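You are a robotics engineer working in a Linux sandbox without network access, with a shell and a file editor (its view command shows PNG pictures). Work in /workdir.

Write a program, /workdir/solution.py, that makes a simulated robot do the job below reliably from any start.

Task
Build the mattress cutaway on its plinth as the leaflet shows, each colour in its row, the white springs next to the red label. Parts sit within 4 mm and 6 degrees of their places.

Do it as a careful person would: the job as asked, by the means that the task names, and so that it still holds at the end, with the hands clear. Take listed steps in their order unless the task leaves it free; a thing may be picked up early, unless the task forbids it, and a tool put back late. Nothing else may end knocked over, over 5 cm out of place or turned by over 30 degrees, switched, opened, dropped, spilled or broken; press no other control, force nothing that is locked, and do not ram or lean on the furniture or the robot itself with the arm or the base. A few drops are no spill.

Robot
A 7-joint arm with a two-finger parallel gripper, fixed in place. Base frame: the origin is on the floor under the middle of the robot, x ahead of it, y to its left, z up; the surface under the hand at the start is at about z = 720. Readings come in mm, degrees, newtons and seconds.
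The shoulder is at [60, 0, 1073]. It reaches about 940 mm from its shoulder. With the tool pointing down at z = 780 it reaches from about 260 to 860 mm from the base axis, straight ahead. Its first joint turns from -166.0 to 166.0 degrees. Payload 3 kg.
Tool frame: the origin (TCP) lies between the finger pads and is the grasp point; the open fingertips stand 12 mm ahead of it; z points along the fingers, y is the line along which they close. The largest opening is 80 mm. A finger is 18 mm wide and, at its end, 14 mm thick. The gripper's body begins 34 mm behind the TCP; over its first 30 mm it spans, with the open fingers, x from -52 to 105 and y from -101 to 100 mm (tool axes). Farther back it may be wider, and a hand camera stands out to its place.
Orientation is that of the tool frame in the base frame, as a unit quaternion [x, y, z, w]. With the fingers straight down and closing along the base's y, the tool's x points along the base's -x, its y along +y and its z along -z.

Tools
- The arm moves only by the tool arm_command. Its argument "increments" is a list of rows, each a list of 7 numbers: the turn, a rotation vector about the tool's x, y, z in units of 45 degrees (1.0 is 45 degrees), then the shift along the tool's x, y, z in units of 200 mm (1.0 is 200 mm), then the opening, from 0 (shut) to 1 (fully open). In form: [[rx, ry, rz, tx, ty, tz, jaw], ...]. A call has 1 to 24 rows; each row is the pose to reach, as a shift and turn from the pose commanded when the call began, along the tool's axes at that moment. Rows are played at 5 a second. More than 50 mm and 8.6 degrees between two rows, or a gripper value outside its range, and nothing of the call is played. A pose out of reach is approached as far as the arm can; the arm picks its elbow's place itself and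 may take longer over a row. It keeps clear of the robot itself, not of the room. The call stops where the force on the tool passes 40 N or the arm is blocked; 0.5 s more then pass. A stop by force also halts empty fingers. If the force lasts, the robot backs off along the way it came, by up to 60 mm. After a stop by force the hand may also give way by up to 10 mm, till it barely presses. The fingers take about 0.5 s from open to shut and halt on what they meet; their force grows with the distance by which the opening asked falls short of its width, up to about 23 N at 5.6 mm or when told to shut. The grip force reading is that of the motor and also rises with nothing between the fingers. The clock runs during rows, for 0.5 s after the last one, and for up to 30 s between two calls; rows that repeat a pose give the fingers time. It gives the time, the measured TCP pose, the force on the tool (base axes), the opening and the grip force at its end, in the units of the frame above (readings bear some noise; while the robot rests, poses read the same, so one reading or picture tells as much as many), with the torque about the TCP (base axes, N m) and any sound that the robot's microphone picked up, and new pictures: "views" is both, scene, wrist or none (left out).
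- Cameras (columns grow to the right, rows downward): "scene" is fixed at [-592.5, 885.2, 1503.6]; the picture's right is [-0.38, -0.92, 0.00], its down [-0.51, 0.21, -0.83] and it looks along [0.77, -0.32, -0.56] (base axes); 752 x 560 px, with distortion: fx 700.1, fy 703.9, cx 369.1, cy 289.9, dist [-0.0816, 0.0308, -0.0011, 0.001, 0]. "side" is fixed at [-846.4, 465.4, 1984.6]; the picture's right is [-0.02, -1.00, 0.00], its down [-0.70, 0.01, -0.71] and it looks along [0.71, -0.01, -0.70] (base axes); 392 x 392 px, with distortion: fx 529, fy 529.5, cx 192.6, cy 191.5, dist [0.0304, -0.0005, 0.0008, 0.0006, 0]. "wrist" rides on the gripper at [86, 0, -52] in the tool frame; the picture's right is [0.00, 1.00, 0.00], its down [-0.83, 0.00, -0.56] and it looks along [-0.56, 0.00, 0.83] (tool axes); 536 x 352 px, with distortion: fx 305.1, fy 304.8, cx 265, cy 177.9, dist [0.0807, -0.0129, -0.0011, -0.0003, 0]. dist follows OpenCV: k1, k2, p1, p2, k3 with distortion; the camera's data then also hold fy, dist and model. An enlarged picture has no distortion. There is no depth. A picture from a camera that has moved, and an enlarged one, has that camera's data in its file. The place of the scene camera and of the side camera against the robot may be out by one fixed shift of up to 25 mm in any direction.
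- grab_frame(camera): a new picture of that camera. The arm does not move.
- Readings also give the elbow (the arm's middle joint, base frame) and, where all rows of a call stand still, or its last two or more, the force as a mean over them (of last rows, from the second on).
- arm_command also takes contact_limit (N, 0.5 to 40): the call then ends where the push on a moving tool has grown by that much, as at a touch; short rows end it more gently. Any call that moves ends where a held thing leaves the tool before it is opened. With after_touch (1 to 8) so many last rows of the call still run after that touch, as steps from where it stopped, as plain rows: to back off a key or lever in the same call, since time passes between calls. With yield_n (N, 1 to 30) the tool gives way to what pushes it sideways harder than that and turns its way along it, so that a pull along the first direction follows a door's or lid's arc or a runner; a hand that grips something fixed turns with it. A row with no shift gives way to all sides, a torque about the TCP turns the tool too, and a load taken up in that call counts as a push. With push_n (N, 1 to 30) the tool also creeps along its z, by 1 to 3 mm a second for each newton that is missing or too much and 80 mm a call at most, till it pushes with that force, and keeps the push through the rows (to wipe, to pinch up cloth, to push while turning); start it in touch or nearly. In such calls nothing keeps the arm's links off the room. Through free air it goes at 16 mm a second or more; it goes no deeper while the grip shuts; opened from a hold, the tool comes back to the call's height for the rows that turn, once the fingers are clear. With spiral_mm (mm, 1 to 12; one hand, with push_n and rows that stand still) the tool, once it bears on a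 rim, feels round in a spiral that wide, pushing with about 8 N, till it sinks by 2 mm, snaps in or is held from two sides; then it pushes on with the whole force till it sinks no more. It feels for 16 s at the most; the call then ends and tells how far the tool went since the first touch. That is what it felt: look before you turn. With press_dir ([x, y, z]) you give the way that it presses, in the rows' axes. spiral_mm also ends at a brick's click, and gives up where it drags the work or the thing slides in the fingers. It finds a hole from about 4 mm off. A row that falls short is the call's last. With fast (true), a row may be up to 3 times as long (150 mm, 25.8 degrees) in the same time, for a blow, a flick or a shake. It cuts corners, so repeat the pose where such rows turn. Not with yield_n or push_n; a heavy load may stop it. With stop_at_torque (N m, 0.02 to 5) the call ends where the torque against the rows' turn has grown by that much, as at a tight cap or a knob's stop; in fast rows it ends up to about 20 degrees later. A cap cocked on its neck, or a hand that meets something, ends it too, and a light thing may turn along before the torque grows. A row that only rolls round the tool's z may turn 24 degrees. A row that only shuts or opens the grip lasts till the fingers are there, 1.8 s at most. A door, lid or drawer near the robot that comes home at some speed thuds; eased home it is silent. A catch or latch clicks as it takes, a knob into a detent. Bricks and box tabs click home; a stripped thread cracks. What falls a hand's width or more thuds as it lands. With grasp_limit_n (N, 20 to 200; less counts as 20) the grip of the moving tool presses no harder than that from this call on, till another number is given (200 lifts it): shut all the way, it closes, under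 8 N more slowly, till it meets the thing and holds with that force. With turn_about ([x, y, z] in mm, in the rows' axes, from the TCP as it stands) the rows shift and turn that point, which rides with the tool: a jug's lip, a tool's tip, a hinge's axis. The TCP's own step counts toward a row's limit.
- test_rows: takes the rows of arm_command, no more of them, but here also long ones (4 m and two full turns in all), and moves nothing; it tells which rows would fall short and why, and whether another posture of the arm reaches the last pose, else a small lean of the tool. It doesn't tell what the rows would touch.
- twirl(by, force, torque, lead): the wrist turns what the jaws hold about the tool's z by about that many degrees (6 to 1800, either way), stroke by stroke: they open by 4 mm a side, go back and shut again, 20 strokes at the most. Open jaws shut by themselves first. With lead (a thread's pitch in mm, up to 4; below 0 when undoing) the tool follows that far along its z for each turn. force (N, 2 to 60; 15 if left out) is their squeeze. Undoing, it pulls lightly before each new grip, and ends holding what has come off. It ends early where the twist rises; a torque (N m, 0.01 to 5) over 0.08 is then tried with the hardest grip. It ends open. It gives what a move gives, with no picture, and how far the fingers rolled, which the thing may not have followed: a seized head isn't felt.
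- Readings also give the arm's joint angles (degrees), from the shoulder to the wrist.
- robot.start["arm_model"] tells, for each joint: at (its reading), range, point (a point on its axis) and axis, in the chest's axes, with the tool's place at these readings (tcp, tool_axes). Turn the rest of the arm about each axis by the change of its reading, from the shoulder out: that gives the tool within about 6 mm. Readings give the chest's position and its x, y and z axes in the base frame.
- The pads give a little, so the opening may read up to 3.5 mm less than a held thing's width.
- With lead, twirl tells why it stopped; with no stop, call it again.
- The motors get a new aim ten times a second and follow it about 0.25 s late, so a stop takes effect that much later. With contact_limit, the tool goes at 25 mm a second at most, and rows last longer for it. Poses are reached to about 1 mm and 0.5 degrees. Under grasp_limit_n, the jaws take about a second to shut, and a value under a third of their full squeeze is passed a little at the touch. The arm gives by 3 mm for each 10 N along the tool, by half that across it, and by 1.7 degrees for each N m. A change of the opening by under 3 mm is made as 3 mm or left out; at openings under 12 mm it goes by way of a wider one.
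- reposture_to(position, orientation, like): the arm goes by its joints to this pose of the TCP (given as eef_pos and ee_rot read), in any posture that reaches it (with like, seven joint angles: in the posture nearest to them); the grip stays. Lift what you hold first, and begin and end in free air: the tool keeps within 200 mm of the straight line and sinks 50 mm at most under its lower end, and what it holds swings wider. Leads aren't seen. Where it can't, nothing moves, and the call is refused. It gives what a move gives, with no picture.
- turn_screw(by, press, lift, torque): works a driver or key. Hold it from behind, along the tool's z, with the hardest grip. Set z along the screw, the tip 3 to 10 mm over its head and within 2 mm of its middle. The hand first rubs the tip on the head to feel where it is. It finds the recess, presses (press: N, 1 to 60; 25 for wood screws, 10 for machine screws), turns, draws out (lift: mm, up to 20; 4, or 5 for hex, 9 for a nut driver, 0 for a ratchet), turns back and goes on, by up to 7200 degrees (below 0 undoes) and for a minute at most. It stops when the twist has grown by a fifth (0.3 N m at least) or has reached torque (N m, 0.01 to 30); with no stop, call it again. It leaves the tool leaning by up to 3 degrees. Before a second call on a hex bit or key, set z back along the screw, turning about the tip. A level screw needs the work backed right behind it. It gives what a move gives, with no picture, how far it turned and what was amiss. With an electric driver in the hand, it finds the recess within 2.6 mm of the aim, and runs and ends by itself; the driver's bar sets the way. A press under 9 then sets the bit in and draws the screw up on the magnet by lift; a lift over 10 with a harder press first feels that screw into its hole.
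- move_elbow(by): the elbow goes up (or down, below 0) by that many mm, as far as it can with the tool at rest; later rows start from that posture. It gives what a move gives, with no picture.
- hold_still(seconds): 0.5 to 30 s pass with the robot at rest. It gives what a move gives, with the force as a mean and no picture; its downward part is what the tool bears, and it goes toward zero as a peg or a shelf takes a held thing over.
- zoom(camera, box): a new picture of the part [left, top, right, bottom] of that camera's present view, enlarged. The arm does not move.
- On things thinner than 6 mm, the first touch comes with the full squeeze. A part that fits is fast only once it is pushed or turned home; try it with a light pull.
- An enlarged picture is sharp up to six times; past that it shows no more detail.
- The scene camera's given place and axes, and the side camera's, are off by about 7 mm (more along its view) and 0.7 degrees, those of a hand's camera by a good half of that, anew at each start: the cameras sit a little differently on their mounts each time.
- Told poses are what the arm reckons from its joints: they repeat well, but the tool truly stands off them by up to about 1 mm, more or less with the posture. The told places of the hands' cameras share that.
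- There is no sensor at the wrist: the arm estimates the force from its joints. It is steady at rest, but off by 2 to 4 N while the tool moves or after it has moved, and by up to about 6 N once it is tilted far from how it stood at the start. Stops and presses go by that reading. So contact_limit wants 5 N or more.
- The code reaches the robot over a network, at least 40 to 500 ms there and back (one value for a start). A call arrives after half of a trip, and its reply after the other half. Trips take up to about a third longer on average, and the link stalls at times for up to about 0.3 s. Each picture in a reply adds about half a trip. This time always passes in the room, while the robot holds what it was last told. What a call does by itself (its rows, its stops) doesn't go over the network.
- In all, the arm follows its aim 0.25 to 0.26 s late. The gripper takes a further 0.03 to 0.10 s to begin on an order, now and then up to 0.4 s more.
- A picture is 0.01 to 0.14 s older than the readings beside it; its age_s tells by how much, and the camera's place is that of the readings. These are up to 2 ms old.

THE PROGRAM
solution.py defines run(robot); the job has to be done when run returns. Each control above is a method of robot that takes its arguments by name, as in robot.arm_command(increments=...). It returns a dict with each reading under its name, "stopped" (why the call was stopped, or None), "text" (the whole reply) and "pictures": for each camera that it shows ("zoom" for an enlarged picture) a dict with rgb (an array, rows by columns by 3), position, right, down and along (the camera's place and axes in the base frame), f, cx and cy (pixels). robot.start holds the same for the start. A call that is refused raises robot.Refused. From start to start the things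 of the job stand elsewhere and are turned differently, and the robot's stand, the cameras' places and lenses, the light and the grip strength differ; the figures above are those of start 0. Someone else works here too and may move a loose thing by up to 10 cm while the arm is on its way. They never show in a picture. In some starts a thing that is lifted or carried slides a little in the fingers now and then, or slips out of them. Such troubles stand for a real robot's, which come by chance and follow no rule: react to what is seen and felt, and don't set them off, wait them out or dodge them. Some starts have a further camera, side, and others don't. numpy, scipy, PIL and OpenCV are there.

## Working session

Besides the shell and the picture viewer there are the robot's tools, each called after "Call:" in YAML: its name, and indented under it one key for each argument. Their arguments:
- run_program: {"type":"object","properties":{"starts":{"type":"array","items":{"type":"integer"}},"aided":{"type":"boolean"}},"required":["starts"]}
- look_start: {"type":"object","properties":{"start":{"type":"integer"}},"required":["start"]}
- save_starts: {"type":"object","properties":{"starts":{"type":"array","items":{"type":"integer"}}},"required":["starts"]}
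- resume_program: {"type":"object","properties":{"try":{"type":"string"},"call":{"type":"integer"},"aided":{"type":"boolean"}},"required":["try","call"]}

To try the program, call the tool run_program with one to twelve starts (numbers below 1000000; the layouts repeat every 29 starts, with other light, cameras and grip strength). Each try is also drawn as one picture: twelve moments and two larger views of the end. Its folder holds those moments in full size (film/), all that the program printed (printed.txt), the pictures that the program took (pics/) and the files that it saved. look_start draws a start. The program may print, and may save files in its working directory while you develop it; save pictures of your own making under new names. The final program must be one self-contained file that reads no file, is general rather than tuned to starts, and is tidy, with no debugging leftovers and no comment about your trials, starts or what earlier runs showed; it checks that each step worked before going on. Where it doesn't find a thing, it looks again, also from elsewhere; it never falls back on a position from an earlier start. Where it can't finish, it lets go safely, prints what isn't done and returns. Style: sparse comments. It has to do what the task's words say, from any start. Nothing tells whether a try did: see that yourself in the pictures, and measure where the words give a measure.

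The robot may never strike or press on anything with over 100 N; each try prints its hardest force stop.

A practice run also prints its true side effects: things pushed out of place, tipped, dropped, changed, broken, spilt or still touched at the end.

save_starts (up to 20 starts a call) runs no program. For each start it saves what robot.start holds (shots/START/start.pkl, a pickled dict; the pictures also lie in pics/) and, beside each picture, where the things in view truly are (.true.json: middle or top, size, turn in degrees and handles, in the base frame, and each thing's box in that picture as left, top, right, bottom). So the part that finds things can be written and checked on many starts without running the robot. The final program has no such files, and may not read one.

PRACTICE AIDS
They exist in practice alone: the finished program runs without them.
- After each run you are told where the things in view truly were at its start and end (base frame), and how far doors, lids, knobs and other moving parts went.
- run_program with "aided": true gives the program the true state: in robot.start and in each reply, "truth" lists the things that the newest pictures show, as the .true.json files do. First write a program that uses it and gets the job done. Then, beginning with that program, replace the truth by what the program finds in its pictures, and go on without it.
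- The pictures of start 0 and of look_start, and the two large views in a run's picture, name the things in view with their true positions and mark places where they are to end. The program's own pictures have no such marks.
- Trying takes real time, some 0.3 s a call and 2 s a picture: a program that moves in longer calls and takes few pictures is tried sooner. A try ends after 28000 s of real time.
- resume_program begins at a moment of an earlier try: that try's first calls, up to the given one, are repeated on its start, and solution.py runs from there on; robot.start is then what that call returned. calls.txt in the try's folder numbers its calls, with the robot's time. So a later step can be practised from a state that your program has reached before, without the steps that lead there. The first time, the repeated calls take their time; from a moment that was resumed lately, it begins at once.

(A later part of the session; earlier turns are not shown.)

View /workdir/runs/035_start285/film.png

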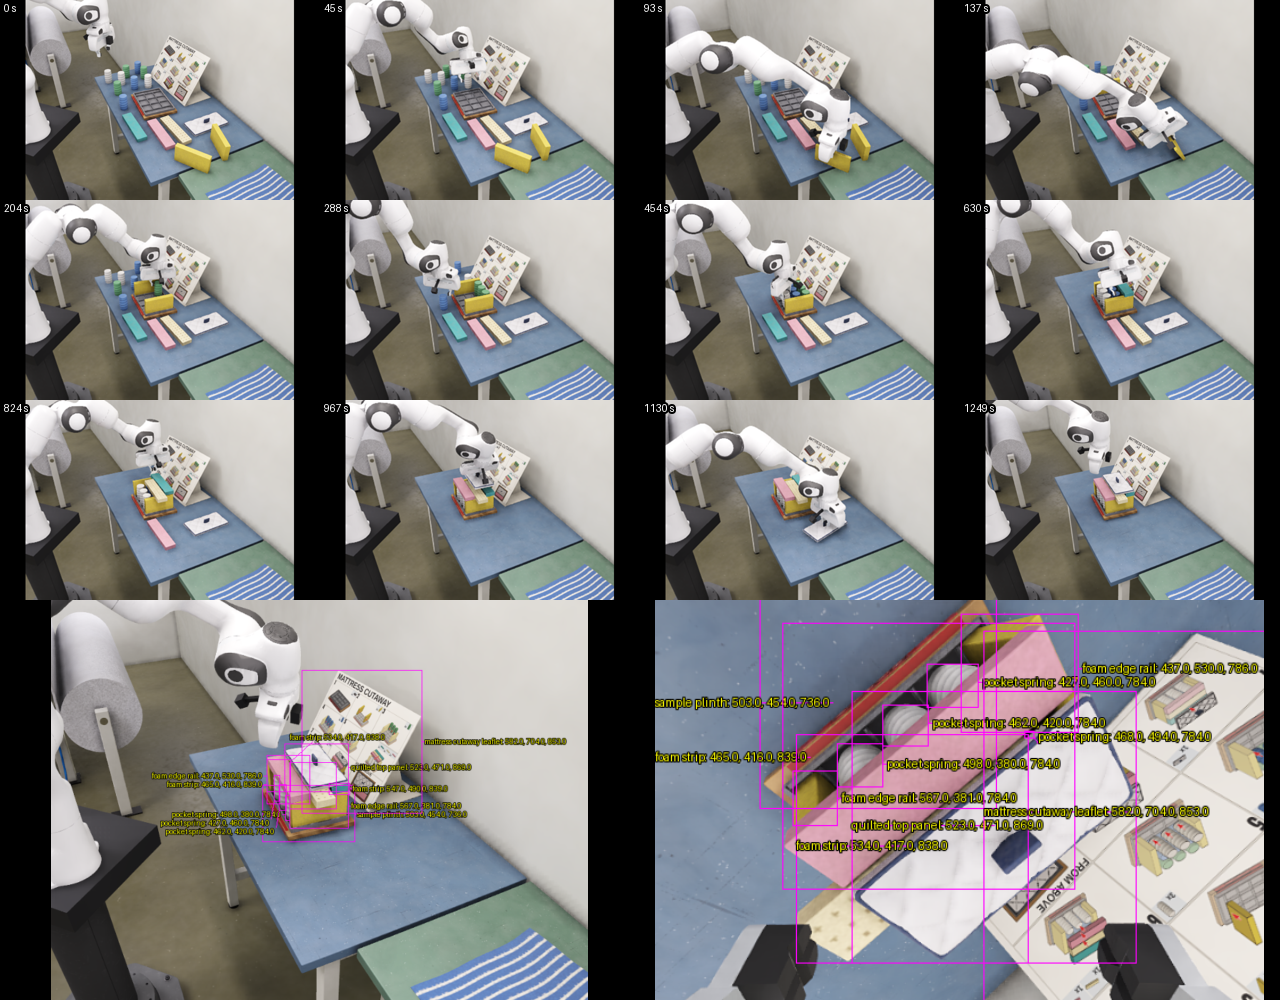

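```bash
cd /workdir && cat src/f_job.py
```

```text
# ---------------------------------------------------------------- the job

# Each part's place in the plinth's frame, in the leaflet's order.
PLACES = (
    [("rail", level(x, 0, FLOOR + 42.5, np.pi / 2)) for x in (-96, 96)]
    + [(c, level(x, y, FLOOR + 42.5)) for c, y in zip(SPRINGS, (PITCH, 0, -PITCH)) for x in (-PITCH, PITCH, 0)]
    + [(c, level(0, y, DECK + 11)) for c, y in zip(STRIPS, (PITCH, 0, -PITCH))]
    + [("panel", level(0, PITCH / 2, DECK + 29.5))]
)
FIRST_STRIP, PANEL = 11, 14
SQUEEZE = {"rail": 24, "panel": 32, **{c: 12 for c in SPRINGS + STRIPS}}


class Job:
    def __init__(self, robot):
        self.arm, self.scene = Arm(robot), Scene()
        self.plan = Planner(self.scene)
        self.span = bench_span(View(robot.start["pictures"]["scene"], Optics()))
        self.placed, self.tries = {}, [0] * len(PLACES)
        self.origin, self.grip_width, self.carries = None, 0.0, 0
        self.surveyed, self.inspected, self.jolted = False, True, False
        self.mishap, self.sweeps, self.searches = None, 0, 0

    def place(self, index):
        kind, pose = PLACES[index]
        return Thing(kind, self.scene.plinth.pose.at_height(0) * pose)

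    def stack(self, count=len(PLACES)):
        return [self.place(i) for i in range(count)]

    def loose(self):
        return [p for p in self.scene.parts if p not in self.placed.values()]

    def todo(self):
        return [i for i in range(len(PLACES)) if i not in self.placed]

    # ------------------------------------------------------------ looking

    def go(self, goal, jaw=None):
        arm, held = self.arm, self.scene.held
        arm.move(*self.plan.route(arm.aim, goal, arm.width, held), goal, jaw=jaw, stride=32.0 if held else 45.0)

    def unwind(self):
        """Straightens the arm's posture, high over the bench's front, once its elbow has wandered to the side."""
        arm = self.arm
        if arm.wound_up():
            rest = hand_pose(SHOULDER + 460 * unit(azimuth(arm.aim.p)), np.clip(stance(arm.aim)[0], rad(-45), rad(135)))
            with suppress(Trouble):
                self.go(rest)
            if arm.aim.p[2] > DECK + 45:
                arm.reposture(rest)

    def look(self, point, distance, spin=None, slant=0.0):
        spin, held = stance(self.arm.aim)[0] if spin is None else spin, self.scene.held
        self.go(self.plan.vantage(point, distance, spin, self.scene.others(), slant), None if held else 80)
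        return self.arm.view(held)

    def look_round(self, point, distance):
        return [self.look(point, distance, rad(spin), SIGHT) for spin in (165, 45, -75)]

    def sweep(self):
        """Pictures of the whole bench from above, each time from the other side."""
        arm, held, (low, high), views = self.arm, self.scene.held, self.span, []
        side, self.sweeps = (-1) ** self.sweeps, self.sweeps + 1
        stations = np.linspace(low + 0.1, high - 0.1, int((high - low) / rad(21)) + 2)
        if abs(azimuth(arm.aim.p) - high) < abs(azimuth(arm.aim.p) - low):
            stations = stations[::-1]
        arm.move(kept_out(arm.aim.at_height(max(arm.aim.p[2], 1020))))
        for az in stations:
            station = hand_pose(SHOULDER + 560 * unit(az) + 100 * UP, side * rad(90), 0, -side * rad(34))
            arm.move(station, jaw=None if held else 80)
            views.append(arm.view(held))
        return views

    def survey(self):
        """Finds the bench, the leaflet, the plinth and the parts, and calibrates the wrist camera on the plinth."""
        scene, before, views = self.scene, self.scene.plinth, []
        for _ in range(2):
            views += self.sweep()
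            if not before and self.sweeps % 2:
                self.arm.optics.balance(views, within_reach(*self.span))
            pose = (before or scene.find_bench(views)) and scene.find_leaflet(views) and scene.find_plinth(views)
            if pose:
                break
        else:
            self.span = rad([-120, 120])
            raise Trouble("the bench, the leaflet or the plinth is not to be seen")
        standing = {i: before.pose.inverse() * p.pose for i, p in self.placed.items()}

        def furnish():
            self.placed = {i: Thing(PLACES[i][0], scene.plinth.pose * at) for i, at in standing.items()}
            scene.parts = list(self.placed.values())
            scene.find_parts(views)

        scene.plinth = Thing("plinth", pose)
        furnish()
        close = [self.look(pose.p, distance, rad(spin), slant)
                 for spin, far in ((170, 300), (80, 220), (-10, 300), (-90, 220))
                 for distance, slant in ((far, 0.0), (520 - far, SIGHT))]
        distant = [v for v in views if v.shows(pose.p[None])[0]]
        agreement = calibrate(scene.plinth, close + distant, scene.others(scene.plinth))
        labelled = scene.face_label(close)
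        scene.find_leaflet(views)
        furnish()
        if not labelled or agreement < SURE:
            raise Trouble("the plinth and its red label are not plain to see")
        self.surveyed = True

    def check_fixtures(self, views):
        scene = self.scene
        if scene.shifted(scene.plinth, views, 5) or scene.shifted(scene.leaflet, views, 20):
            self.surveyed = False
            raise Trouble("the plinth or the leaflet has moved")

    def search(self, views):
        """Brings the scene up to date after something has fallen or gone."""
        scene = self.scene
        self.check_fixtures(views)
        for index, part in list(self.placed.items()):
            if scene.in_sight(part, views) > 0.6 and fit(part, views, scene.others(part), (3, 2))[1] < 0.35:
                del self.placed[index]
        scene.follow(self.loose(), views)
        scene.find_fallen(views)
        for part, index in product(self.astray(), self.todo()):
            due = index not in self.placed and part.kind == PLACES[index][0] == PLACES[self.todo()[0]][0]
            near = (25, 25, 4) if part.kind in STRIPS else 4
            if due and np.all(np.abs(self.place(index).pose.local(part.pose.p)) < near):
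                self.placed[index], self.inspected = part, False

    def offset(self, index):
        """How far a placed part is from its place: its shift in the place's frame, and its turn."""
        pose = self.place(index).pose.inverse() * self.placed[index].pose
        return pose.p, 0.0 if PLACES[index][0] in SPRINGS else wrap(pose.yaw, np.pi)

    def sits(self, index, allowed):
        shift, twist = self.offset(index)
        return norm(shift) < allowed and abs(twist) < rad(allowed * 0.7)

    def worth_retaking(self, index):
        """A part that is only a little off is taken up again if the fingers have room to; one far off in any case."""
        part = self.placed[index]
        if not self.sits(index, 8):
            return True
        off = not self.sits(index, 3.6) and self.tries[index] < 4
        return off and bool(self.plan.grasps(part, self.scene.others(part), 0.0))

    def covered(self, index):
        if index < FIRST_STRIP:
            return max(self.placed) >= FIRST_STRIP
        return PANEL in self.placed and PLACES[index][0] in ("teal", "cream")

    def uppermost(self, views):
        return {i: p for i, p in self.placed.items() if not self.covered(i) and self.scene.in_sight(p, views) > 0.25}

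    def track_plinth(self, views):
        plinth, before = self.scene.plinth, self.scene.plinth.pose
        pose, share, _ = fit(plinth, views, self.scene.others(plinth), (6, 3, 2))
        if share > SURE and norm(plinth.moved(pose).skin() - plinth.skin(), axis=1).max() > 2.0:
            plinth.pose = pose
            for part in self.placed.values():
                part.pose = pose * before.inverse() * part.pose

    def inspect(self):
        """Measures the uppermost placed parts. One that is off its place is nudged there or counts as loose again."""
        scene, plinth = self.scene, self.scene.plinth
        centre = plinth.pose.at_height(max([FLOOR] + [p.pose.p[2] + p.half[2] for p in self.placed.values()])).p
        views = [self.look(centre, 250)]
        self.check_fixtures(views)
        fine = [3.6 if i < FIRST_STRIP else 2.2 if tries < 3 else 3.4 for i, tries in enumerate(self.tries)]
        plain = all([scene.refit(p, views) > SURE and self.sits(i, fine[i]) for i, p in self.uppermost(views).items()])
        if not plain or self.jolted or len(self.placed) >= FIRST_STRIP:
            views += self.look_round((centre + plinth.pose.p) / 2, 310)
            self.check_fixtures(views)
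            self.track_plinth(views)
            self.jolted = False
            for index, part in self.uppermost(views).items():
                if scene.refit(part, views) <= SURE:
                    scene.parts.remove(self.placed.pop(index))
                    self.mishap = centre
                elif not self.sits(index, fine[index]):
                    if part.kind in STRIPS and self.nudge(index):
                        return
                    if index == PANEL or self.worth_retaking(index):
                        del self.placed[index]
            beneath = [self.place(i) for i in self.placed if i >= FIRST_STRIP and self.covered(i)]
            if self.tries[PANEL] < 3 and any(scene.juts(strip, views) for strip in beneath):
                del self.placed[PANEL]
        self.inspected = True

    # ------------------------------------------------------------ handling

    def pick(self, part):
        arm, scene, centre = self.arm, self.scene, part.pose.p
        self.unwind()
        grasps = self.plan.grasps(part, scene.others(part))
        distance, spin = 150 + part.half[0] + 20 * (part.half[2] > 20), stance(grasps[0].tool if grasps else arm.aim)[0]
        views = [self.look(centre, distance, spin)]
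        if scene.refit(part, views) < 0.7:
            views.append(self.look(centre, distance + 50, spin, SIGHT))
        self.check_fixtures(views)
        if part not in scene.follow(self.loose(), views):
            if part in scene.parts:
                scene.parts.remove(part)
            self.mishap = centre if scene.lacks(part.kind) else None
            raise Trouble(f"the {part.kind} part is no longer where it was")
        self.mishap = centre
        grasps = self.plan.grasps(part, scene.others(part), -1.5 if part in self.astray() else -6)
        if not grasps:
            raise Trouble(f"there is no room to grasp the {part.kind} part")
        grasp = grasps[0]
        self.plan.shunned.append(grasp.tool)
        rise = part.skin()[:, 2].max() + 10 - grasp.tool(fingers(grasp.opening))[:, 2].min()
        self.go(grasp.tool + UP * rise, grasp.opening)
        if scene.shifted(part, [arm.view()]):
            raise Trouble(f"the {part.kind} part has just been moved")
        arm.settle(grasp.tool)
        if arm.feel(-UP * rise) and arm.pose.p[2] > grasp.tool.p[2] + 3:
            raise Trouble("the fingers met something on the way down")
        width, hold = grasp.width, grasp.hold
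        if grasp.finish:
            width, steps = 2 * part.half[1], np.linspace(0, 1, 13)[1:]
            arm.play([arm.aim + (grasp.finish.p - grasp.tool.p) * t + UP * 3 * np.sin(np.pi * t) for t in steps],
                     grasp.width + 6 + (width - grasp.width - 6) * steps)
        else:
            hold = hold + (grasp.tool.p - arm.pose.p) @ arm.pose.R * [1, 0, 1]
        arm.set_jaw(max(width - SQUEEZE[part.kind], 0))
        if not arm.grips(width):
            arm.set_jaw(grasp.opening)
            raise Trouble(f"the fingers did not close on the {part.kind} part")
        self.plan.shunned.pop()
        self.inspected = part not in self.astray()
        scene.parts.remove(part)
        scene.held, self.origin = part.moved(hold), part.moved(grasp.tool * grasp.hold)
        self.grip_width, self.carries, self.mishap = width, 0, None

    def release_opening(self):
        return min(self.grip_width + (5 if self.scene.held.kind in SPRINGS else 12), 80)

    def setting(self, target, things=()):
        scene = self.scene
        return self.plan.setting(target, scene.held.pose, self.release_opening(), scene.others() + list(things))

    def put(self, target):
        arm, held = self.arm, self.scene.held
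        tool, cost = self.setting(target)
        if not np.isfinite(cost):
            raise Trouble(f"there is no room to set the {held.kind} part down")
        self.go(tool + UP * (95 if held.half[2] > 20 else 35))
        self.check_fixtures([arm.view(held)])
        if not arm.grips(self.grip_width):
            raise Trouble(f"the {held.kind} part has slipped out")
        self.seat(tool, target)
        arm.set_jaw(self.release_opening())
        self.scene.parts.append(target)
        self.scene.held = None

    def lower(self, tool, careful):
        """Lowers the held part toward a tool pose, the last stretch slowly; gives how far above it the hand stopped."""
        arm, held = self.arm, self.scene.held
        for height, stride in ((careful, 5.0), (-0.5, 1.6)):
            arm.settle(tool, held.pose(-UP * held.half[2]))
            drop = arm.pose.p[2] - tool.p[2] - height
            if drop > 1 and arm.feel(-UP * drop, stride):
                break
        return arm.pose.p[2] - tool.p[2]

    def seat(self, tool, target):
        """Stands the held part. An early stop in the tray is a rim under its foot, unless it comes on all sides."""
        arm, base, gaps = self.arm, target.pose.p[2] - target.half[2], {}
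        in_tray = abs(base - FLOOR) < 1
        for shift in ((0, 0), (2, 0), (-2, 0), (0, 1.7), (0, -1.7)):
            gaps[shift] = self.lower(tool + target.pose.R[:, :2] @ shift, 16 if in_tray else 9)
            if gaps[shift] < (3 if in_tray else 12 if base > FLOOR else 30):
                return
            self.jolted, self.inspected = True, False
            arm.move(arm.aim + UP * 14, stride=10)
            if not in_tray or gaps[shift] > 25:
                break
        else:
            best = min(gaps, key=lambda s: gaps[s] + 0.75 * norm(s))
            if gaps[best] < 12 and (target.kind in SPRINGS or max(gaps.values()) > gaps[best] + 3):
                if self.lower(tool + target.pose.R[:, :2] @ best, 16) < gaps[best] + 2:
                    return
        self.carries += 2
        arm.move(arm.aim.at_height(max(arm.aim.p[2], tool.p[2] + 60)), stride=15)
        raise Trouble(f"the {target.kind} part does not go down")

    def back_off(self):
        self.arm.move(self.arm.aim + UP * 40, stride=12)

    def set_aside(self):
        """Stands the held part on clear bench, to be taken afresh. A spring held crosswise is laid down."""
        held, stack, plan = self.scene.held, self.stack(), self.plan
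        things, rest = self.scene.others() + stack, ON_SIDE if crosswise(held.pose) else UPRIGHT
        spots = plan.free_places(held.moved(self.arm.pose * held.pose), things, rest)[max(self.carries - 3, 0) * 20:]
        if rest is ON_SIDE:
            spots = sorted(spots[:2500:83], key=lambda spot: plan.cheapest(spot, things))
        self.put(next((spot for spot in spots[:400] if self.setting(spot, stack)[1] < 15), self.origin))
        self.back_off()

    def nudge(self, index):
        """Pushes a strip to its place with the sides of the fingers; tells whether there was room to."""
        arm, part, target = self.arm, self.placed[index], self.place(index)
        shift, twist = self.offset(index)
        errors = abs(shift[0]), abs(shift[1]) + 47 * abs(twist)
        self.tries[index] += 1
        for axis in [a for a in np.argsort(errors)[::-1] if errors[a] > 1.3 and self.tries[index] < 7]:
            side, opening = np.sign(shift[axis]) * target.pose.R[:, axis], (8, 80)[axis]
            beyond = (part.skin() @ side).max() - target.pose.p @ side - target.half[axis]
            beside = target.pose.p + side * (target.half[axis] + 8.5) + UP * 12
            ends = [Pose(beside, np.c_[x, np.cross(x, UP), -UP]) for x in (side, -side)]
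            for end in sorted(ends, key=effort):
                start = end + side * (beyond + 5)
                if np.isfinite(effort(start)) and self.plan.room([start], opening, self.scene.others())[0] > 2:
                    self.go(start + UP * 25, opening)
                    arm.settle(start)
                    if not arm.feel(-UP * 25):
                        arm.settle(start)
                        arm.feel(end.p - start.p, 2.0)
                        arm.move(arm.aim + side * 4, stride=4)
                        part.pose = part.pose + -side * abs(shift[axis])
                    self.back_off()
                    return True
        return False

    # ------------------------------------------------------------ the order of work

    def hemmed_in(self, index):
        """The flat parts that the hand can take now but could not get at once this place is filled."""
        scene = self.scene
        fixed = [scene.plinth, scene.leaflet] + self.stack(index + 1)
        later = [p for p in self.loose() if p.kind in [kind for kind, _ in PLACES[max(index + 1, FIRST_STRIP):]]]
        cramped = [p for p in later if not any(g.room > 3 for g in self.plan.grasps(p, fixed))]
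        return [p for p in cramped if self.plan.grasps(p, scene.others(p))]

    def blocker(self, part):
        """A loose part that can be taken and stands in the way of the least obstructed grasp on this one."""
        scene, plan, loose = self.scene, self.plan, [p for p in self.loose() if p is not part]
        grasps = plan.grasps(part, scene.others(part, *loose))[:80]
        in_way = [[p for p in loose if plan.room([g.tool], g.width + 5, [p])[0] < 0] for g in grasps]
        for _, parts in sorted(zip(grasps, in_way), key=lambda pair: pair[0].cost + 10 * len(pair[1]))[:4]:
            for other in parts:
                if plan.grasps(other, scene.others(other)):
                    return other
        return None

    def astray(self):
        plinth = self.scene.plinth
        return [p for p in self.loose() if (np.abs(plinth.pose.local(p.pose.p)[:2]) < plinth.half[:2]).all()]

    def next_part(self, index):
        """The part to pick next: one that is in the way, or else the easiest of the kind that is due."""
        due = [p for p in self.loose() if p.kind == PLACES[index][0]]
        parts = sorted(self.astray(), key=lambda p: p.pose.p[2])[-1:] or self.hemmed_in(index) or due
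        costs = {p: self.plan.cheapest(p, self.scene.others(p)) for p in parts}
        best = min(costs, key=costs.get, default=None)
        return best and np.isinf(costs[best]) and self.blocker(best) or best

    def deliver(self, index):
        """Takes the held part to its place, or sets it aside if it is not due or not held well for that."""
        held, target = self.scene.held, self.place(index)
        self.carries += 1
        steep = held.kind in SPRINGS and held.pose.R[2, 2] > -np.cos(rad(25))
        ready = held.kind == target.kind and self.inspected and not self.astray()
        if not ready or steep or self.carries > 3 or self.setting(target)[1] > 45:
            return self.set_aside()
        self.put(target)
        self.placed[index], self.inspected = target, False
        self.tries[index] += 1
        self.back_off()

    def step(self):
        complete = not any(self.scene.lacks(kind) for kind in STOCK)
        if complete:
            self.searches = 0
        if not self.surveyed:
            self.survey()
        elif self.scene.held:
            self.deliver(self.todo()[0])
        elif self.mishap is not None:
            point, self.mishap = self.mishap, None
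            self.search(self.look_round(point, 300))
        elif not self.inspected:
            self.inspect()
        elif (complete or self.searches >= 2) and (part := self.next_part(self.todo()[0])):
            self.pick(part)
        else:
            self.searches += 1
            self.search(self.sweep())

    def recover(self):
        """Gets the hand clear after a step went wrong, and notes where a lost part has to be looked for."""
        arm = self.arm
        if self.scene.held and not arm.grips(self.grip_width):
            self.scene.held, self.mishap = None, arm.pose.at_height(TABLE + 40).p
        arm.play(leg(arm.aim, kept_out(arm.aim + UP * 40), 15))
        self.unwind()

    def build(self):
        most, idle = 0, 0
        while self.todo() or not self.inspected:
            most, idle = (len(self.placed), 0) if len(self.placed) > most else (most, idle + 1)
            if idle > 24:
                return
            try:
                self.step()
            except (Trouble, ValueError, cv2.error) as trouble:
                print(f"Trying again: {trouble}.")
                with suppress(Trouble):
                    self.recover()

    def let_go(self):
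        try:
            self.set_aside()
        except Trouble:
            self.arm.feel(UP * (TABLE - self.arm.aim.p[2]))
            self.arm.set_jaw(self.release_opening())

    def finish(self):
        """Sets down what the hand still holds, lifts the hand clear and says what is left undone."""
        arm = self.arm
        with suppress(Trouble):
            if self.scene.held:
                self.let_go()
            arm.move(kept_out(arm.aim.at_height(max(arm.aim.p[2], 1000))))
        left = [PLACES[i][0] for i in self.todo()] + ["the last check"] * (not self.inspected)
        left += [f"{PLACES[i][0]} (off its place)" for i in self.placed if not self.sits(i, 4.0)]
        print("Not done: " + ", ".join(left) + "." if left else "The cutaway is built.")


def run(robot):
    job = Job(robot)
    try:
        job.build()
    finally:
        job.finish()
```

```bash
cd /workdir && ls src && wc -l src/* && cat src/b_*.py
```

```text
a_geom.py
b_vision.py
c_scene.py
d_arm.py
e_plan.py
f_job.py
  174 src/a_geom.py
  222 src/b_vision.py
  249 src/c_scene.py
  153 src/d_arm.py
  245 src/e_plan.py
  438 src/f_job.py
 1481 total


# ---------------------------------------------------------------- vision

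def step(x):
    return np.clip(0.5 + x / 2, 0, 1)


def sample(image, uv):
    flat = np.ascontiguousarray(uv, np.float32).reshape(-1, 1, 2)
    parts = [cv2.remap(image, flat[i:i + 30000], None, cv2.INTER_LINEAR, borderMode=cv2.BORDER_REPLICATE)
             for i in range(0, len(flat), 30000)]
    return np.concatenate(parts).reshape(uv.shape[:-1] + image.shape[2:])


def to_lab(rgb):
    return cv2.cvtColor((rgb / np.maximum(rgb.max(2, keepdims=True), 255)).astype(np.float32), cv2.COLOR_RGB2Lab)


def band(x, middle, half, softness):
    return step((half - np.abs(x - middle)) / softness)


def neutral(L, a, b):
    return band(a, 0, 7, 2) * step((7 - b) / 2.5) * step((b + 5.5 + 0.05 * L) / 2.5)


def bluish(L, a, b):
    return step((-b - 3 - 0.08 * L) / 2) * band(a, -1, 6, 2)


def blue(L, a, b):
    return step((-b - 13.5 - 0.14 * L) / 3) * step((a + 12) / 3)


# Each colour as a lit top face shows it in a balanced picture, and a test of Lab values for it that gives 0 to 1.
COLOURS = {
    "bench": ((100, 118, 140), lambda L, a, b: bluish(L, a, b) * (1 - blue(L, a, b))),
    "green": ((119, 173, 131), lambda L, a, b: step((-a - 7 - 0.17 * L) / 3) * step((b - 2) / 3) * step((35 - b) / 4)),
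    "blue": ((115, 152, 202), blue),
    "white": ((210, 212, 216), lambda L, a, b: neutral(L, a, b) * step((L - 49) / 17)),
    "grey": ((111, 111, 116), lambda L, a, b: neutral(L, a, b) * step((78 - L) / 10)),
    "paper": ((195, 196, 192), lambda L, a, b: band(a, 0, 8, 2) * band(b, 4, 14, 3) * step((L - 56) / 10)),
    "yellow": ((213, 202, 97), lambda L, a, b: step((b - 2 * np.maximum(a, 0) - 13 - 0.2 * L) / 4)),
    "teal": ((106, 182, 185), lambda L, a, b: step((-a - 4 - 0.1 * L) / 3) * step((-b - 0.5) / 3)),
    "pink": ((215, 176, 190), lambda L, a, b: step((a - 7) / 2.5) * step((11 - b) / 4)),
    "cream": ((213, 208, 180), lambda L, a, b: band(b, 16.6, 11.8, 3) * band(a, -2.5, 7.5, 2) * step((L - 40) / 20)),
    "wood": ((151, 123, 87), lambda L, a, b: step((a - 1.5) / 2) * step((b - 6) / 4)),
    "red": ((152, 69, 66), lambda L, a, b: step((a - 19) / 5) * step((b - 5) / 4)),
    "dark": ((85, 91, 111), lambda L, a, b: step((58 - L) / 15)),
}


class Optics:
    """What is learned about a camera: its shift, turn and scale on the mount, and its colour balance."""

    def __init__(self):
        self.mount, self.gain = np.zeros(7), np.ones(3)

    def balance(self, views, points):
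        """Takes the blue bench top, which most of these points lie on, as the reference colour."""
        samples = [sample(cv2.blur(v.picture["rgb"], (5, 5)), v.project(points[v.shows(points)])) for v in views]
        rgb = np.vstack(samples) + 1.0
        blueness = np.log(rgb[:, 2] / rgb[:, 0])
        bench = np.median(rgb[np.abs(blueness - np.percentile(blueness, 88) + 0.04) < 0.08], 0)
        tint = np.log(rgb / bench)
        self.gain = COLOURS["bench"][0] / np.median(rgb[(np.ptp(tint, axis=1) < 0.12) & (np.abs(tint[:, 1]) < 0.45)], 0)


class View:
    def __init__(self, picture, optics, hand=()):
        self.picture, self.optics, self.masks = picture, optics, {}
        axes = np.array([picture["right"], picture["down"], picture["along"]]).T
        self.told = Pose(picture["position"], Rotation.from_matrix(axes).as_matrix())
        self.size = np.array(picture["rgb"].shape[1::-1])
        clear = np.ones(self.size[::-1], np.uint8)
        for thing in hand:
            cv2.fillConvexPoly(clear, cv2.convexHull(self.project(thing.skin()).astype(np.int32)), 0)
        self.clear = cv2.erode(clear, np.ones((9, 9)), borderValue=0)

    @cached_property
    def raw(self):
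        return cv2.GaussianBlur(self.picture["rgb"].astype(np.float32), (0, 0), 0.8)

    @cached_property
    def lab(self):
        return to_lab(np.minimum(self.raw * self.optics.gain, 255 * self.optics.gain.min()))

    def camera(self, mount=None):
        mount = self.optics.mount if mount is None else mount
        return self.told * Pose(mount[:3], turn(mount[3:6]))

    def project(self, points, mount=None):
        mount = self.optics.mount if mount is None else mount
        q, c = self.camera(mount).local(points) * [1, 1, 1 - mount[6]], self.picture
        depth = np.maximum(q[..., 2], 1e-3)
        x, y = np.clip(q[..., 0] / depth, -1.5, 1.5), np.clip(q[..., 1] / depth, -1.5, 1.5)
        k1, k2, p1, p2, k3 = c.get("dist", np.zeros(5))
        r = x * x + y * y
        g = 1 + r * (k1 + r * (k2 + r * k3))
        x, y = x * g + 2 * p1 * x * y + p2 * (r + 2 * x * x), y * g + 2 * p2 * x * y + p1 * (r + 2 * y * y)
        return np.stack([c["f"] * x + c["cx"], c.get("fy", c["f"]) * y + c["cy"]], -1)

    def unblocked(self, uv):
        u, v = np.moveaxis(np.clip(uv + 0.5, 0, self.size - 1).astype(int), -1, 0)
        return self.clear[v, u] > 0

    def shows(self, points, things=(), pad=1.5):
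        seen, eye = self.unblocked(self.project(points)), self.camera().p
        for thing in things:
            for solid in thing.solids:
                seen &= ~solid.hides(thing.pose.local(points), thing.pose.local(eye), pad)
        return seen

    def glance(self, colour, points):
        """A colour's strength at these points, and which of them the picture takes in."""
        uv = self.project(points)
        return sample(self.mask(colour), uv), self.unblocked(uv)

    def mask(self, colour):
        """How much each pixel looks like a colour; burnt-out channels are filled in as that colour has them."""
        if colour not in self.masks:
            paint, test = COLOURS[colour]
            burnt, ratio = self.raw > 246, self.raw * self.optics.gain / paint
            light = np.where(burnt.all(2), ratio.max(2), np.where(burnt, 0, ratio).max(2))
            restored = to_lab(np.maximum(ratio, burnt * light[..., None]) * paint)
            brightest = 1.7 if colour == "yellow" else 1.25
            filled = test(*cv2.split(restored)) * burnt.any(2) * step((brightest - light) / 0.15)
            self.masks[colour] = np.maximum(test(*cv2.split(self.lab)), filled).astype(np.float32)
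        return self.masks[colour]


class Edges:
    """Where a view shows the outline of a thing, searched within reach (mm) of where its pose puts it."""

    def __init__(self, view, thing, others, reach):
        self.view, self.expected = view, 0
        eye, found = view.camera().p, []
        for solid in thing.solids:
            if solid.colour is None:
                continue
            points, along, out = solid.outline(thing.pose.local(eye))
            seen = view.shows(thing.pose(points), others)
            for other in thing.solids:
                if other is not solid and other.colour:
                    seen &= ~other.hides(points + out, thing.pose.local(eye), -0.5)
            if seen.any():
                self.expected += seen.sum()
                found.append(self.search(thing.pose, points[seen], along[seen], out[seen], solid.colour, reach))
        empty = [np.zeros((0, 3)), np.zeros((0, 2)), np.zeros((0, 2)), np.zeros(0)]
        self.points, self.normals, self.pixels, self.scale = [np.concatenate(x) for x in zip(empty, *found)]

    def search(self, pose, points, along, out, colour, reach):
        view = self.view
        uv = view.project(pose(points))
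        tangent = view.project(pose(points + along)) - uv
        tangent /= norm(tangent, axis=1)[:, None] + 1e-9
        normal = tangent[:, ::-1] * [1, -1]
        scale = ((view.project(pose(points + out)) - uv) * normal).sum(1)
        normal, scale = normal * np.sign(scale)[:, None], np.abs(scale) + 1e-6
        span = np.maximum(reach * scale, 2.0)
        t = np.arange(-np.ceil(span.max()) - 4, np.ceil(span.max()) + 4.1, 0.5)
        line = uv[:, None] + t[:, None] * normal[:, None]
        lab = sum(sample(view.lab, line + k * tangent[:, None]) for k in (-1.5, 0, 1.5)) / 3 * [0.7, 1, 1]
        mask = sample(view.mask(colour), line)
        slope = norm(lab[:, 8:-4] - lab[:, 4:-8], axis=2)
        inside, outside = np.maximum(mask[:, :-12], mask[:, 2:-10]), mask[:, 12:]
        t = t[6:-6]
        merit = np.sqrt(slope) * inside * (1 - 0.7 * outside) * (1 - 0.4 * (t / span[:, None]) ** 2)
        merit[np.abs(t) > span[:, None]] = 0
        rows, best = np.arange(len(uv)), merit.argmax(1)
        good = merit[rows, best] > 0.5
        for _ in range(3):
            best = np.clip(best, 1, len(t) - 2)
            best += np.argmax([slope[rows, best + k] for k in (-1, 0, 1)], 0) - 1
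        best = np.clip(best, 1, len(t) - 2)
        left, mid, right = (slope[rows, best + k] for k in (-1, 0, 1))
        good &= (mid >= left) & (mid >= right) & (mid > 2.5)
        offset = t[best] + 0.25 * (right - left) / np.maximum(2 * mid - left - right, 1e-6)
        return points[good], normal[good], (uv + offset[:, None] * normal)[good], scale[good]

    def errors(self, pose, mount=None):
        """Distances (mm) from the outline at this pose out to the edges that were found."""
        return ((self.pixels - self.view.project(pose(self.points), mount)) * self.normals).sum(1) / self.scale


FLAT = np.eye(6)[[0, 1, 5]] * [1, 1, 1, 0.01, 0.01, 0.01]
FREE = np.eye(6) * [1, 1, 1, 0.01, 0.01, 0.01]


def fit(thing, views, others, reaches=(8, 4, 2), freedom=FLAT):
    """Fits a thing's outline. Gives its pose, the share of the outline that agrees, and how many points do."""
    pose = thing.pose
    for reach in reaches:
        edges = [Edges(v, thing.moved(pose), others, reach) for v in views]
        if sum(len(e.points) for e in edges) < 8:
            return pose, 0.0, 0

        def errors(x):
            return np.concatenate([e.errors(pose.nudged(x @ freedom)) for e in edges] + [x * 0.1])

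        x = least_squares(errors, np.zeros(len(freedom)), loss="cauchy", f_scale=0.2 + reach / 5, max_nfev=15).x
        pose = pose.nudged(x @ freedom)
    agree = sum((np.abs(e.errors(pose)) < 1.2 + 0.7 / e.scale).sum() for e in edges)
    return pose, agree / sum(e.expected for e in edges), agree


def calibrate(plinth, views, others):
    """Fits the camera's mount together with the plinth, seen from several sides; gives the share that agrees."""
    optics, spread = views[0].optics, np.array([5, 5, 8, 0.01, 0.01, 0.01, 0.008])
    for reach in (14, 8, 5, 3, 2):
        edges = [Edges(v, plinth, others, reach) for v in views]
        soft = 0.2 + reach / 6

        def errors(x):
            pose, mount = plinth.pose.nudged(x[:3] @ FLAT), x[3:] * spread
            e = np.concatenate([e.errors(pose, mount) * np.minimum(e.scale, 1) for e in edges])
            return np.r_[np.sign(e) * soft * np.sqrt(np.log1p((e / soft) ** 2)), x[3:]]

        x = least_squares(errors, np.r_[0, 0, 0, optics.mount / spread], max_nfev=20).x
        plinth.pose, optics.mount = plinth.pose.nudged(x[:3] @ FLAT), x[3:] * spread
    return sum((np.abs(e.errors(plinth.pose) * e.scale) < 1.5).sum() for e in edges) / sum(e.expected for e in edges)
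```

```bash
cd /workdir && cat src/c_scene.py
```

```text
# ---------------------------------------------------------------- the scene

SURE = 0.5
UPRIGHT, ON_SIDE, ON_FACE = np.eye(3), turn([0, np.pi / 2, 0]), turn([np.pi / 2, 0, 0])


def strength(views, colour, points):
    """Mean strength of a colour at these points over the views that show them, and the number of those."""
    glances = [v.glance(colour, points) for v in views]
    count = sum(seen.astype(int) for _, seen in glances)
    return sum(value * seen for value, seen in glances) / np.maximum(count, 1), count


def grid(centre, half, spacing):
    xs, ys = (np.arange(-h, h + 1, spacing) for h in half)
    return np.stack(np.meshgrid(xs, ys, [0.0]), -1)[:, :, 0] + centre


def within_reach(low, high):
    points = grid(UP * TABLE + SHOULDER * [1, 1, 0], (900, 900), 12).reshape(-1, 3)
    away = points - SHOULDER
    radius, az = norm(away[:, :2], axis=1), np.arctan2(away[:, 1], away[:, 0])
    return points[(radius > 350) & (radius < 850) & (az > low) & (az < high)]


def bench_span(view):
    """The azimuths between which a fixed camera shows the bench."""
    points = within_reach(rad(-120), rad(120))
    points = points[view.shows(points)]
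    view.optics.balance([view], points)
    top = cv2.morphologyEx((view.mask("bench") > 0.5).astype(np.uint8), cv2.MORPH_OPEN, np.ones((7, 7)))
    points = points[sample(top, view.project(points)) > 0]
    if len(points) < 100:
        return rad([-100, 100])
    az = np.array([azimuth(p) for p in points])
    return np.percentile(az[np.abs(az - np.median(az)) < rad(80)], [1, 99])


def contour(kind, rest):
    """Points round a resting thing: places, outward normals, and the heights of their lower and upper edges."""
    if kind == "leaflet":
        foot = [[x, 0, 0] for x in np.linspace(-195, 195, 12)]
        sides = [[s * 210, 0, 0] + SLOPE[:, 1] * k for s in (1, -1) for k in np.linspace(20, 200, 6)]
        points = np.array(foot + sides)
        return points, np.repeat([[0, -1, 0], [1, 0, 0], [-1, 0, 0]], [12, 6, 6], 0), 0.0, 0.0
    x, y, z = np.abs(rest) @ SHAPES[kind][0].half
    if kind in SPRINGS and rest[2, 2] > 0.9:
        normals = np.array([unit(a) for a in np.arange(16) * np.pi / 8])
        return normals * (x - 1), normals, -z, z
    along, across = np.linspace(-0.85, 0.85, 7), np.linspace(-0.6, 0.6, 4)
    points = [[k * x, s * y, 0] for s in (1, -1) for k in along] + [[s * x, k * y, 0] for s in (1, -1) for k in across]
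    normals = np.repeat([[0, 1, 0], [0, -1, 0], [1, 0, 0], [-1, 0, 0]], [7, 7, 4, 4], 0)
    z = z / 2 if kind in SPRINGS else z
    return np.array(points), normals, z if kind == "panel" else -z, z


def scan(kind, views, spots, rest, yaws, colours, margin=6.0):
    """Rates each spot and yaw by colour inside the outline and none outside; gives distinct poses, best first."""
    if not len(spots):
        return []
    points, normals, low, high = contour(kind, rest)
    scores = np.zeros((len(yaws), len(spots)))
    for i, yaw in enumerate(yaws):
        R = turn(UP * yaw)
        rim, out = spots[:, None] + points @ R.T, normals @ R.T
        total, count = 0.0, 0.0
        for view in views:
            facing = ((view.camera().p - rim) * out).sum(-1) > 0
            edge = rim + np.where(facing, low, high)[..., None] * UP
            inner, outer = ([view.glance(c, edge + s * margin * out) for c in colours] for s in (-1, 1))
            seen = inner[0][1] & outer[0][1]
            contrast = np.max([v for v, _ in inner], 0) - 0.8 * np.max([v for v, _ in outer], 0)
            total, count = total + (contrast * seen).sum(1), count + seen.sum(1)
        scores[i] = total / np.maximum(count + 2, 0.8 * len(points))
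    best, poses = scores.max(0), []
    while len(poses) < 8 and best.max() > 0.3:
        k = best.argmax()
        poses.append((best[k], Pose(spots[k], turn(UP * yaws[scores[:, k].argmax()]) @ rest)))
        best[norm(spots - spots[k], axis=1) < 30] = 0
    return poses


class Scene:
    def __init__(self):
        self.bench, self.bench_half = None, None
        self.plinth, self.leaflet, self.parts = None, None, []
        self.held = None

    def others(self, *without):
        return [t for t in [self.plinth, self.leaflet] + self.parts if t is not None and t not in without]

    def from_wall(self, points):
        return self.bench_half[1] - self.bench.local(points)[..., 1]

    def from_edge(self, points):
        return (self.bench_half - np.abs(self.bench.local(points)[..., :2])).min(-1)

    def spots(self, z, spacing, beyond=10):
        points = self.bench(grid(0, self.bench_half + beyond, spacing).reshape(-1, 3))
        points[:, 2] = z
        return points[self.from_wall(points) > -20]

    def find_bench(self, views):
        points = grid(np.array([0, 0, TABLE]), (1250, 1250), 6)
        top = (strength(views, "bench", points)[0] > 0.6).astype(np.uint8)
        top = cv2.morphologyEx(top, cv2.MORPH_OPEN, np.ones((4, 4)))
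        count, labels, stats, _ = cv2.connectedComponentsWithStats(top)
        if count < 2:
            return False
        areas = stats[:, cv2.CC_STAT_AREA] * (np.arange(count) > 0)
        chosen = labels == areas.argmax()
        for label in np.flatnonzero(areas > 120):
            if np.ptp(points[labels == label], axis=0)[:2].min() > 70:
                chosen |= labels == label
        corners = cv2.boxPoints(cv2.minAreaRect(points[chosen][:, :2].astype(np.float32))).astype(float)
        centre, (short, long) = corners.mean(0), sorted(np.diff(corners[:3], axis=0), key=norm)
        self.bench = level(*centre, TABLE, heading(short * np.sign(short @ centre)) - np.pi / 2)
        self.bench_half = np.array([norm(long), norm(short)]) / 2 + 3
        return True

    def find_leaflet(self, views):
        spots = self.spots(TABLE + 1, 12, 0)
        behind = spots + self.bench.R @ SLOPE[:, 1] * 12
        spots = spots[(strength(views, "paper", behind)[0] > 0.4) & (self.from_wall(spots) > 100)]
        yaws = self.bench.yaw + rad(np.arange(-45, 46, 5))
        for _, pose in scan("leaflet", views, spots, UPRIGHT, yaws, ["paper"], 11)[:3]:
            pose, share, _ = fit(Thing("leaflet", pose), views, [], (14, 7, 4))
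            if share > 0.25:
                self.leaflet = Thing("leaflet", pose)
                return True
        return False

    def find_plinth(self, views):
        """The plinth's pose, if the views show it; once it has been seen, parts may hide its tray."""
        spots, before = self.spots(TABLE + 8, 8, -50), self.plinth
        near = norm(spots - before.pose.p, axis=1) < 130 if before else False
        spots = spots[near | (strength(views, "grey", spots + 14 * UP)[0] > 0.5)]
        for _, pose in scan("plinth", views, spots, UPRIGHT, rad(np.arange(0, 180, 4)), ["wood", "grey"])[:3]:
            pose, share, count = fit(Thing("plinth", pose), views, [self.leaflet], (10, 5, 3))
            if share > (0.3 if before else 0.45) and count > 60:
                return pose * level(0, 0, 0, np.pi) if before and pose.R[:, 0] @ before.pose.R[:, 0] < 0 else pose
        return None

    def face_label(self, views):
        """Turns the plinth's frame so that the red label lies on its -y side; tells if the label was plain to see."""
        red = []
        for side in (-1, 1):
            ledge = self.plinth.pose([[x, side * y, 8] for x in np.linspace(-90, 90, 19) for y in (90, 93.5)])
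            red.append(max(v.glance("red", ledge)[0] @ v.shows(ledge + UP, [self.plinth], 0) for v in views))
        if red[1] > red[0]:
            self.plinth.pose = self.plinth.pose * level(0, 0, 0, np.pi)
        return max(red) > 6 + 2 * min(red)

    def lacks(self, kind):
        return STOCK[kind] - sum(p.kind == kind for p in self.parts + [self.held] if p)

    def in_sight(self, thing, views):
        """The largest share of a thing's outline that one of the views should show."""
        solid = next(s for s in thing.solids if s.colour)
        outlines = [(v, thing.pose(solid.outline(thing.pose.local(v.camera().p))[0])) for v in views]
        return max(v.shows(points, self.others(thing)).sum() / max(len(points), 1) for v, points in outlines)

    def refit(self, thing, views):
        """Corrects a thing's pose if the views show it about there; gives the share of its outline that agrees."""
        pose, share, count = fit(thing, views, self.others(thing))
        if share < 0.8 and thing.kind in STRIPS:
            wider = fit(thing, views, self.others(thing), (22, 14, 8, 4, 2))
            pose, share, count = wider if wider[1] > share + 0.1 else (pose, share, count)
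        if share > SURE and count > 20:
            thing.pose = pose
        return share if count > 20 else min(share, SURE)

    def juts(self, strip, views):
        """Whether a strip's colour shows beside the outline that it should keep to."""
        rim = strip.top_rim()
        points = strip.pose(rim + np.sign(rim) * (np.abs(rim) > 0.98 * strip.half) * [6, 5.3, 0])
        others = [p for p in self.parts if p.kind != strip.kind]
        for view in views:
            behind = points + (points - view.camera().p) * 0.3
            seen = view.shows(points, others, 0) & view.shows(behind, [strip], 3)
            if (view.glance(strip.colour, points)[0][seen] > 0.6).sum() > 7:
                return True
        return False

    def shifted(self, thing, views, allowed=np.inf):
        """Whether the views show that a thing no longer stands where it did."""
        if self.in_sight(thing, views) < 0.3:
            return False
        pose, share, _ = fit(thing, views, self.others(thing), (12, 6, 3))
        return share < 0.15 or share > SURE and norm(thing.moved(pose).skin() - thing.skin(), axis=1).max() > allowed

    def candidates(self, kind, views, rest=UPRIGHT, base=TABLE, beyond=10):
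        """Unknown things of a kind that the views show resting this way on a surface at height base."""
        probe = Thing(kind, Pose())
        spots = self.spots(base + np.abs(rest[2]) @ probe.half, 5 if kind in SPRINGS else 7, beyond)
        around = [28 * unit(a) for a in rad([0, 90, 180, 270])] if kind == "panel" else [UP]
        spots = spots[np.mean([strength(views, probe.colour, spots + a)[0] for a in around], 0) > 0.45]
        gaps = np.min([thing.distance(spots) for thing in self.others()], 0)
        spots = spots[(gaps > 5) & ((base == TABLE) | (gaps < probe.half.max() + 10))]
        spots = spots[self.leaflet.solids[0].distance(self.leaflet.pose.local(spots) * [1, 1, 0]) > 0]
        yaws = [0.0] if kind in SPRINGS and rest is UPRIGHT else rad(np.arange(0, 180, 6))
        found = []
        for score, pose in scan(kind, views, spots, rest, yaws, [probe.colour])[:STOCK[kind] + 2]:
            pose, share, count = fit(probe.moved(pose), views, self.others(), (9, 5, 3))
            if count > 15:
                found.append((score + share, probe.moved(pose)))
        return found

    def fits_in(self, thing):
        return all(t.distance(thing.skin()).min() > (-13 if t is self.plinth else -6) for t in self.others())

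    def find_parts(self, views, unseen=()):
        """Adds the parts that the views show and the scene lacks, or that have come from an unseen place nearby."""
        kinds = [k for k in STOCK if self.lacks(k) or any(p.kind == k for p in unseen)]
        for merit, thing in sorted((c for k in kinds for c in self.candidates(k, views)), key=lambda c: -c[0]):
            if merit < 0.95 or not self.fits_in(thing):
                continue
            away = {p: norm(p.pose.p - thing.pose.p) for p in unseen if p.kind == thing.kind and p in self.parts}
            if min(away.values(), default=np.inf) < 125 and merit > 1.4 and not self.lacks(thing.kind):
                self.parts.remove(min(away, key=away.get))
            if self.lacks(thing.kind):
                self.parts.append(thing)

    def follow(self, parts, views):
        """Corrects those of the parts that are in sight and finds again those that have moved; gives the sure ones."""
        unseen = [p for p in parts if self.in_sight(p, views) < 0.6]
        shares = {p: self.refit(p, views) for p in parts if p not in unseen}
        self.parts = [p for p in self.parts if shares.get(p, 1) > 0.3]
        self.find_parts(views, unseen)
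        return [p for p in shares if shares[p] > SURE]

    def find_fallen(self, views):
        """Adds lacking parts that lie on their side, aslant or on top of other things."""
        for kind in [k for k in STOCK if self.lacks(k)]:
            rests = [UPRIGHT] + [ON_SIDE] * (kind in SPRINGS or kind == "rail") + [ON_FACE] * (kind == "rail")
            found = []
            for rest in rests:
                for base in (TABLE, FLOOR + 5, DECK, DECK + 22):
                    for _, thing in sorted(self.candidates(kind, views, rest, base, 130), key=lambda c: -c[0])[:2]:
                        level_share = fit(thing, views, self.others(), (2,))[1]
                        pose, share, _ = fit(thing, views, self.others(), (14, 9, 5, 3, 2), FREE)
                        doubt = 0.2 * (self.from_edge(pose.p) < 0)
                        found.append((level_share + 0.08 * (base == TABLE) - doubt, thing))
                        found.append((share - doubt, thing.moved(pose)))
            for share, thing in sorted(found, key=lambda c: -c[0]):
                if share > SURE and self.lacks(kind) and self.fits_in(thing):
                    self.parts.append(thing)
```

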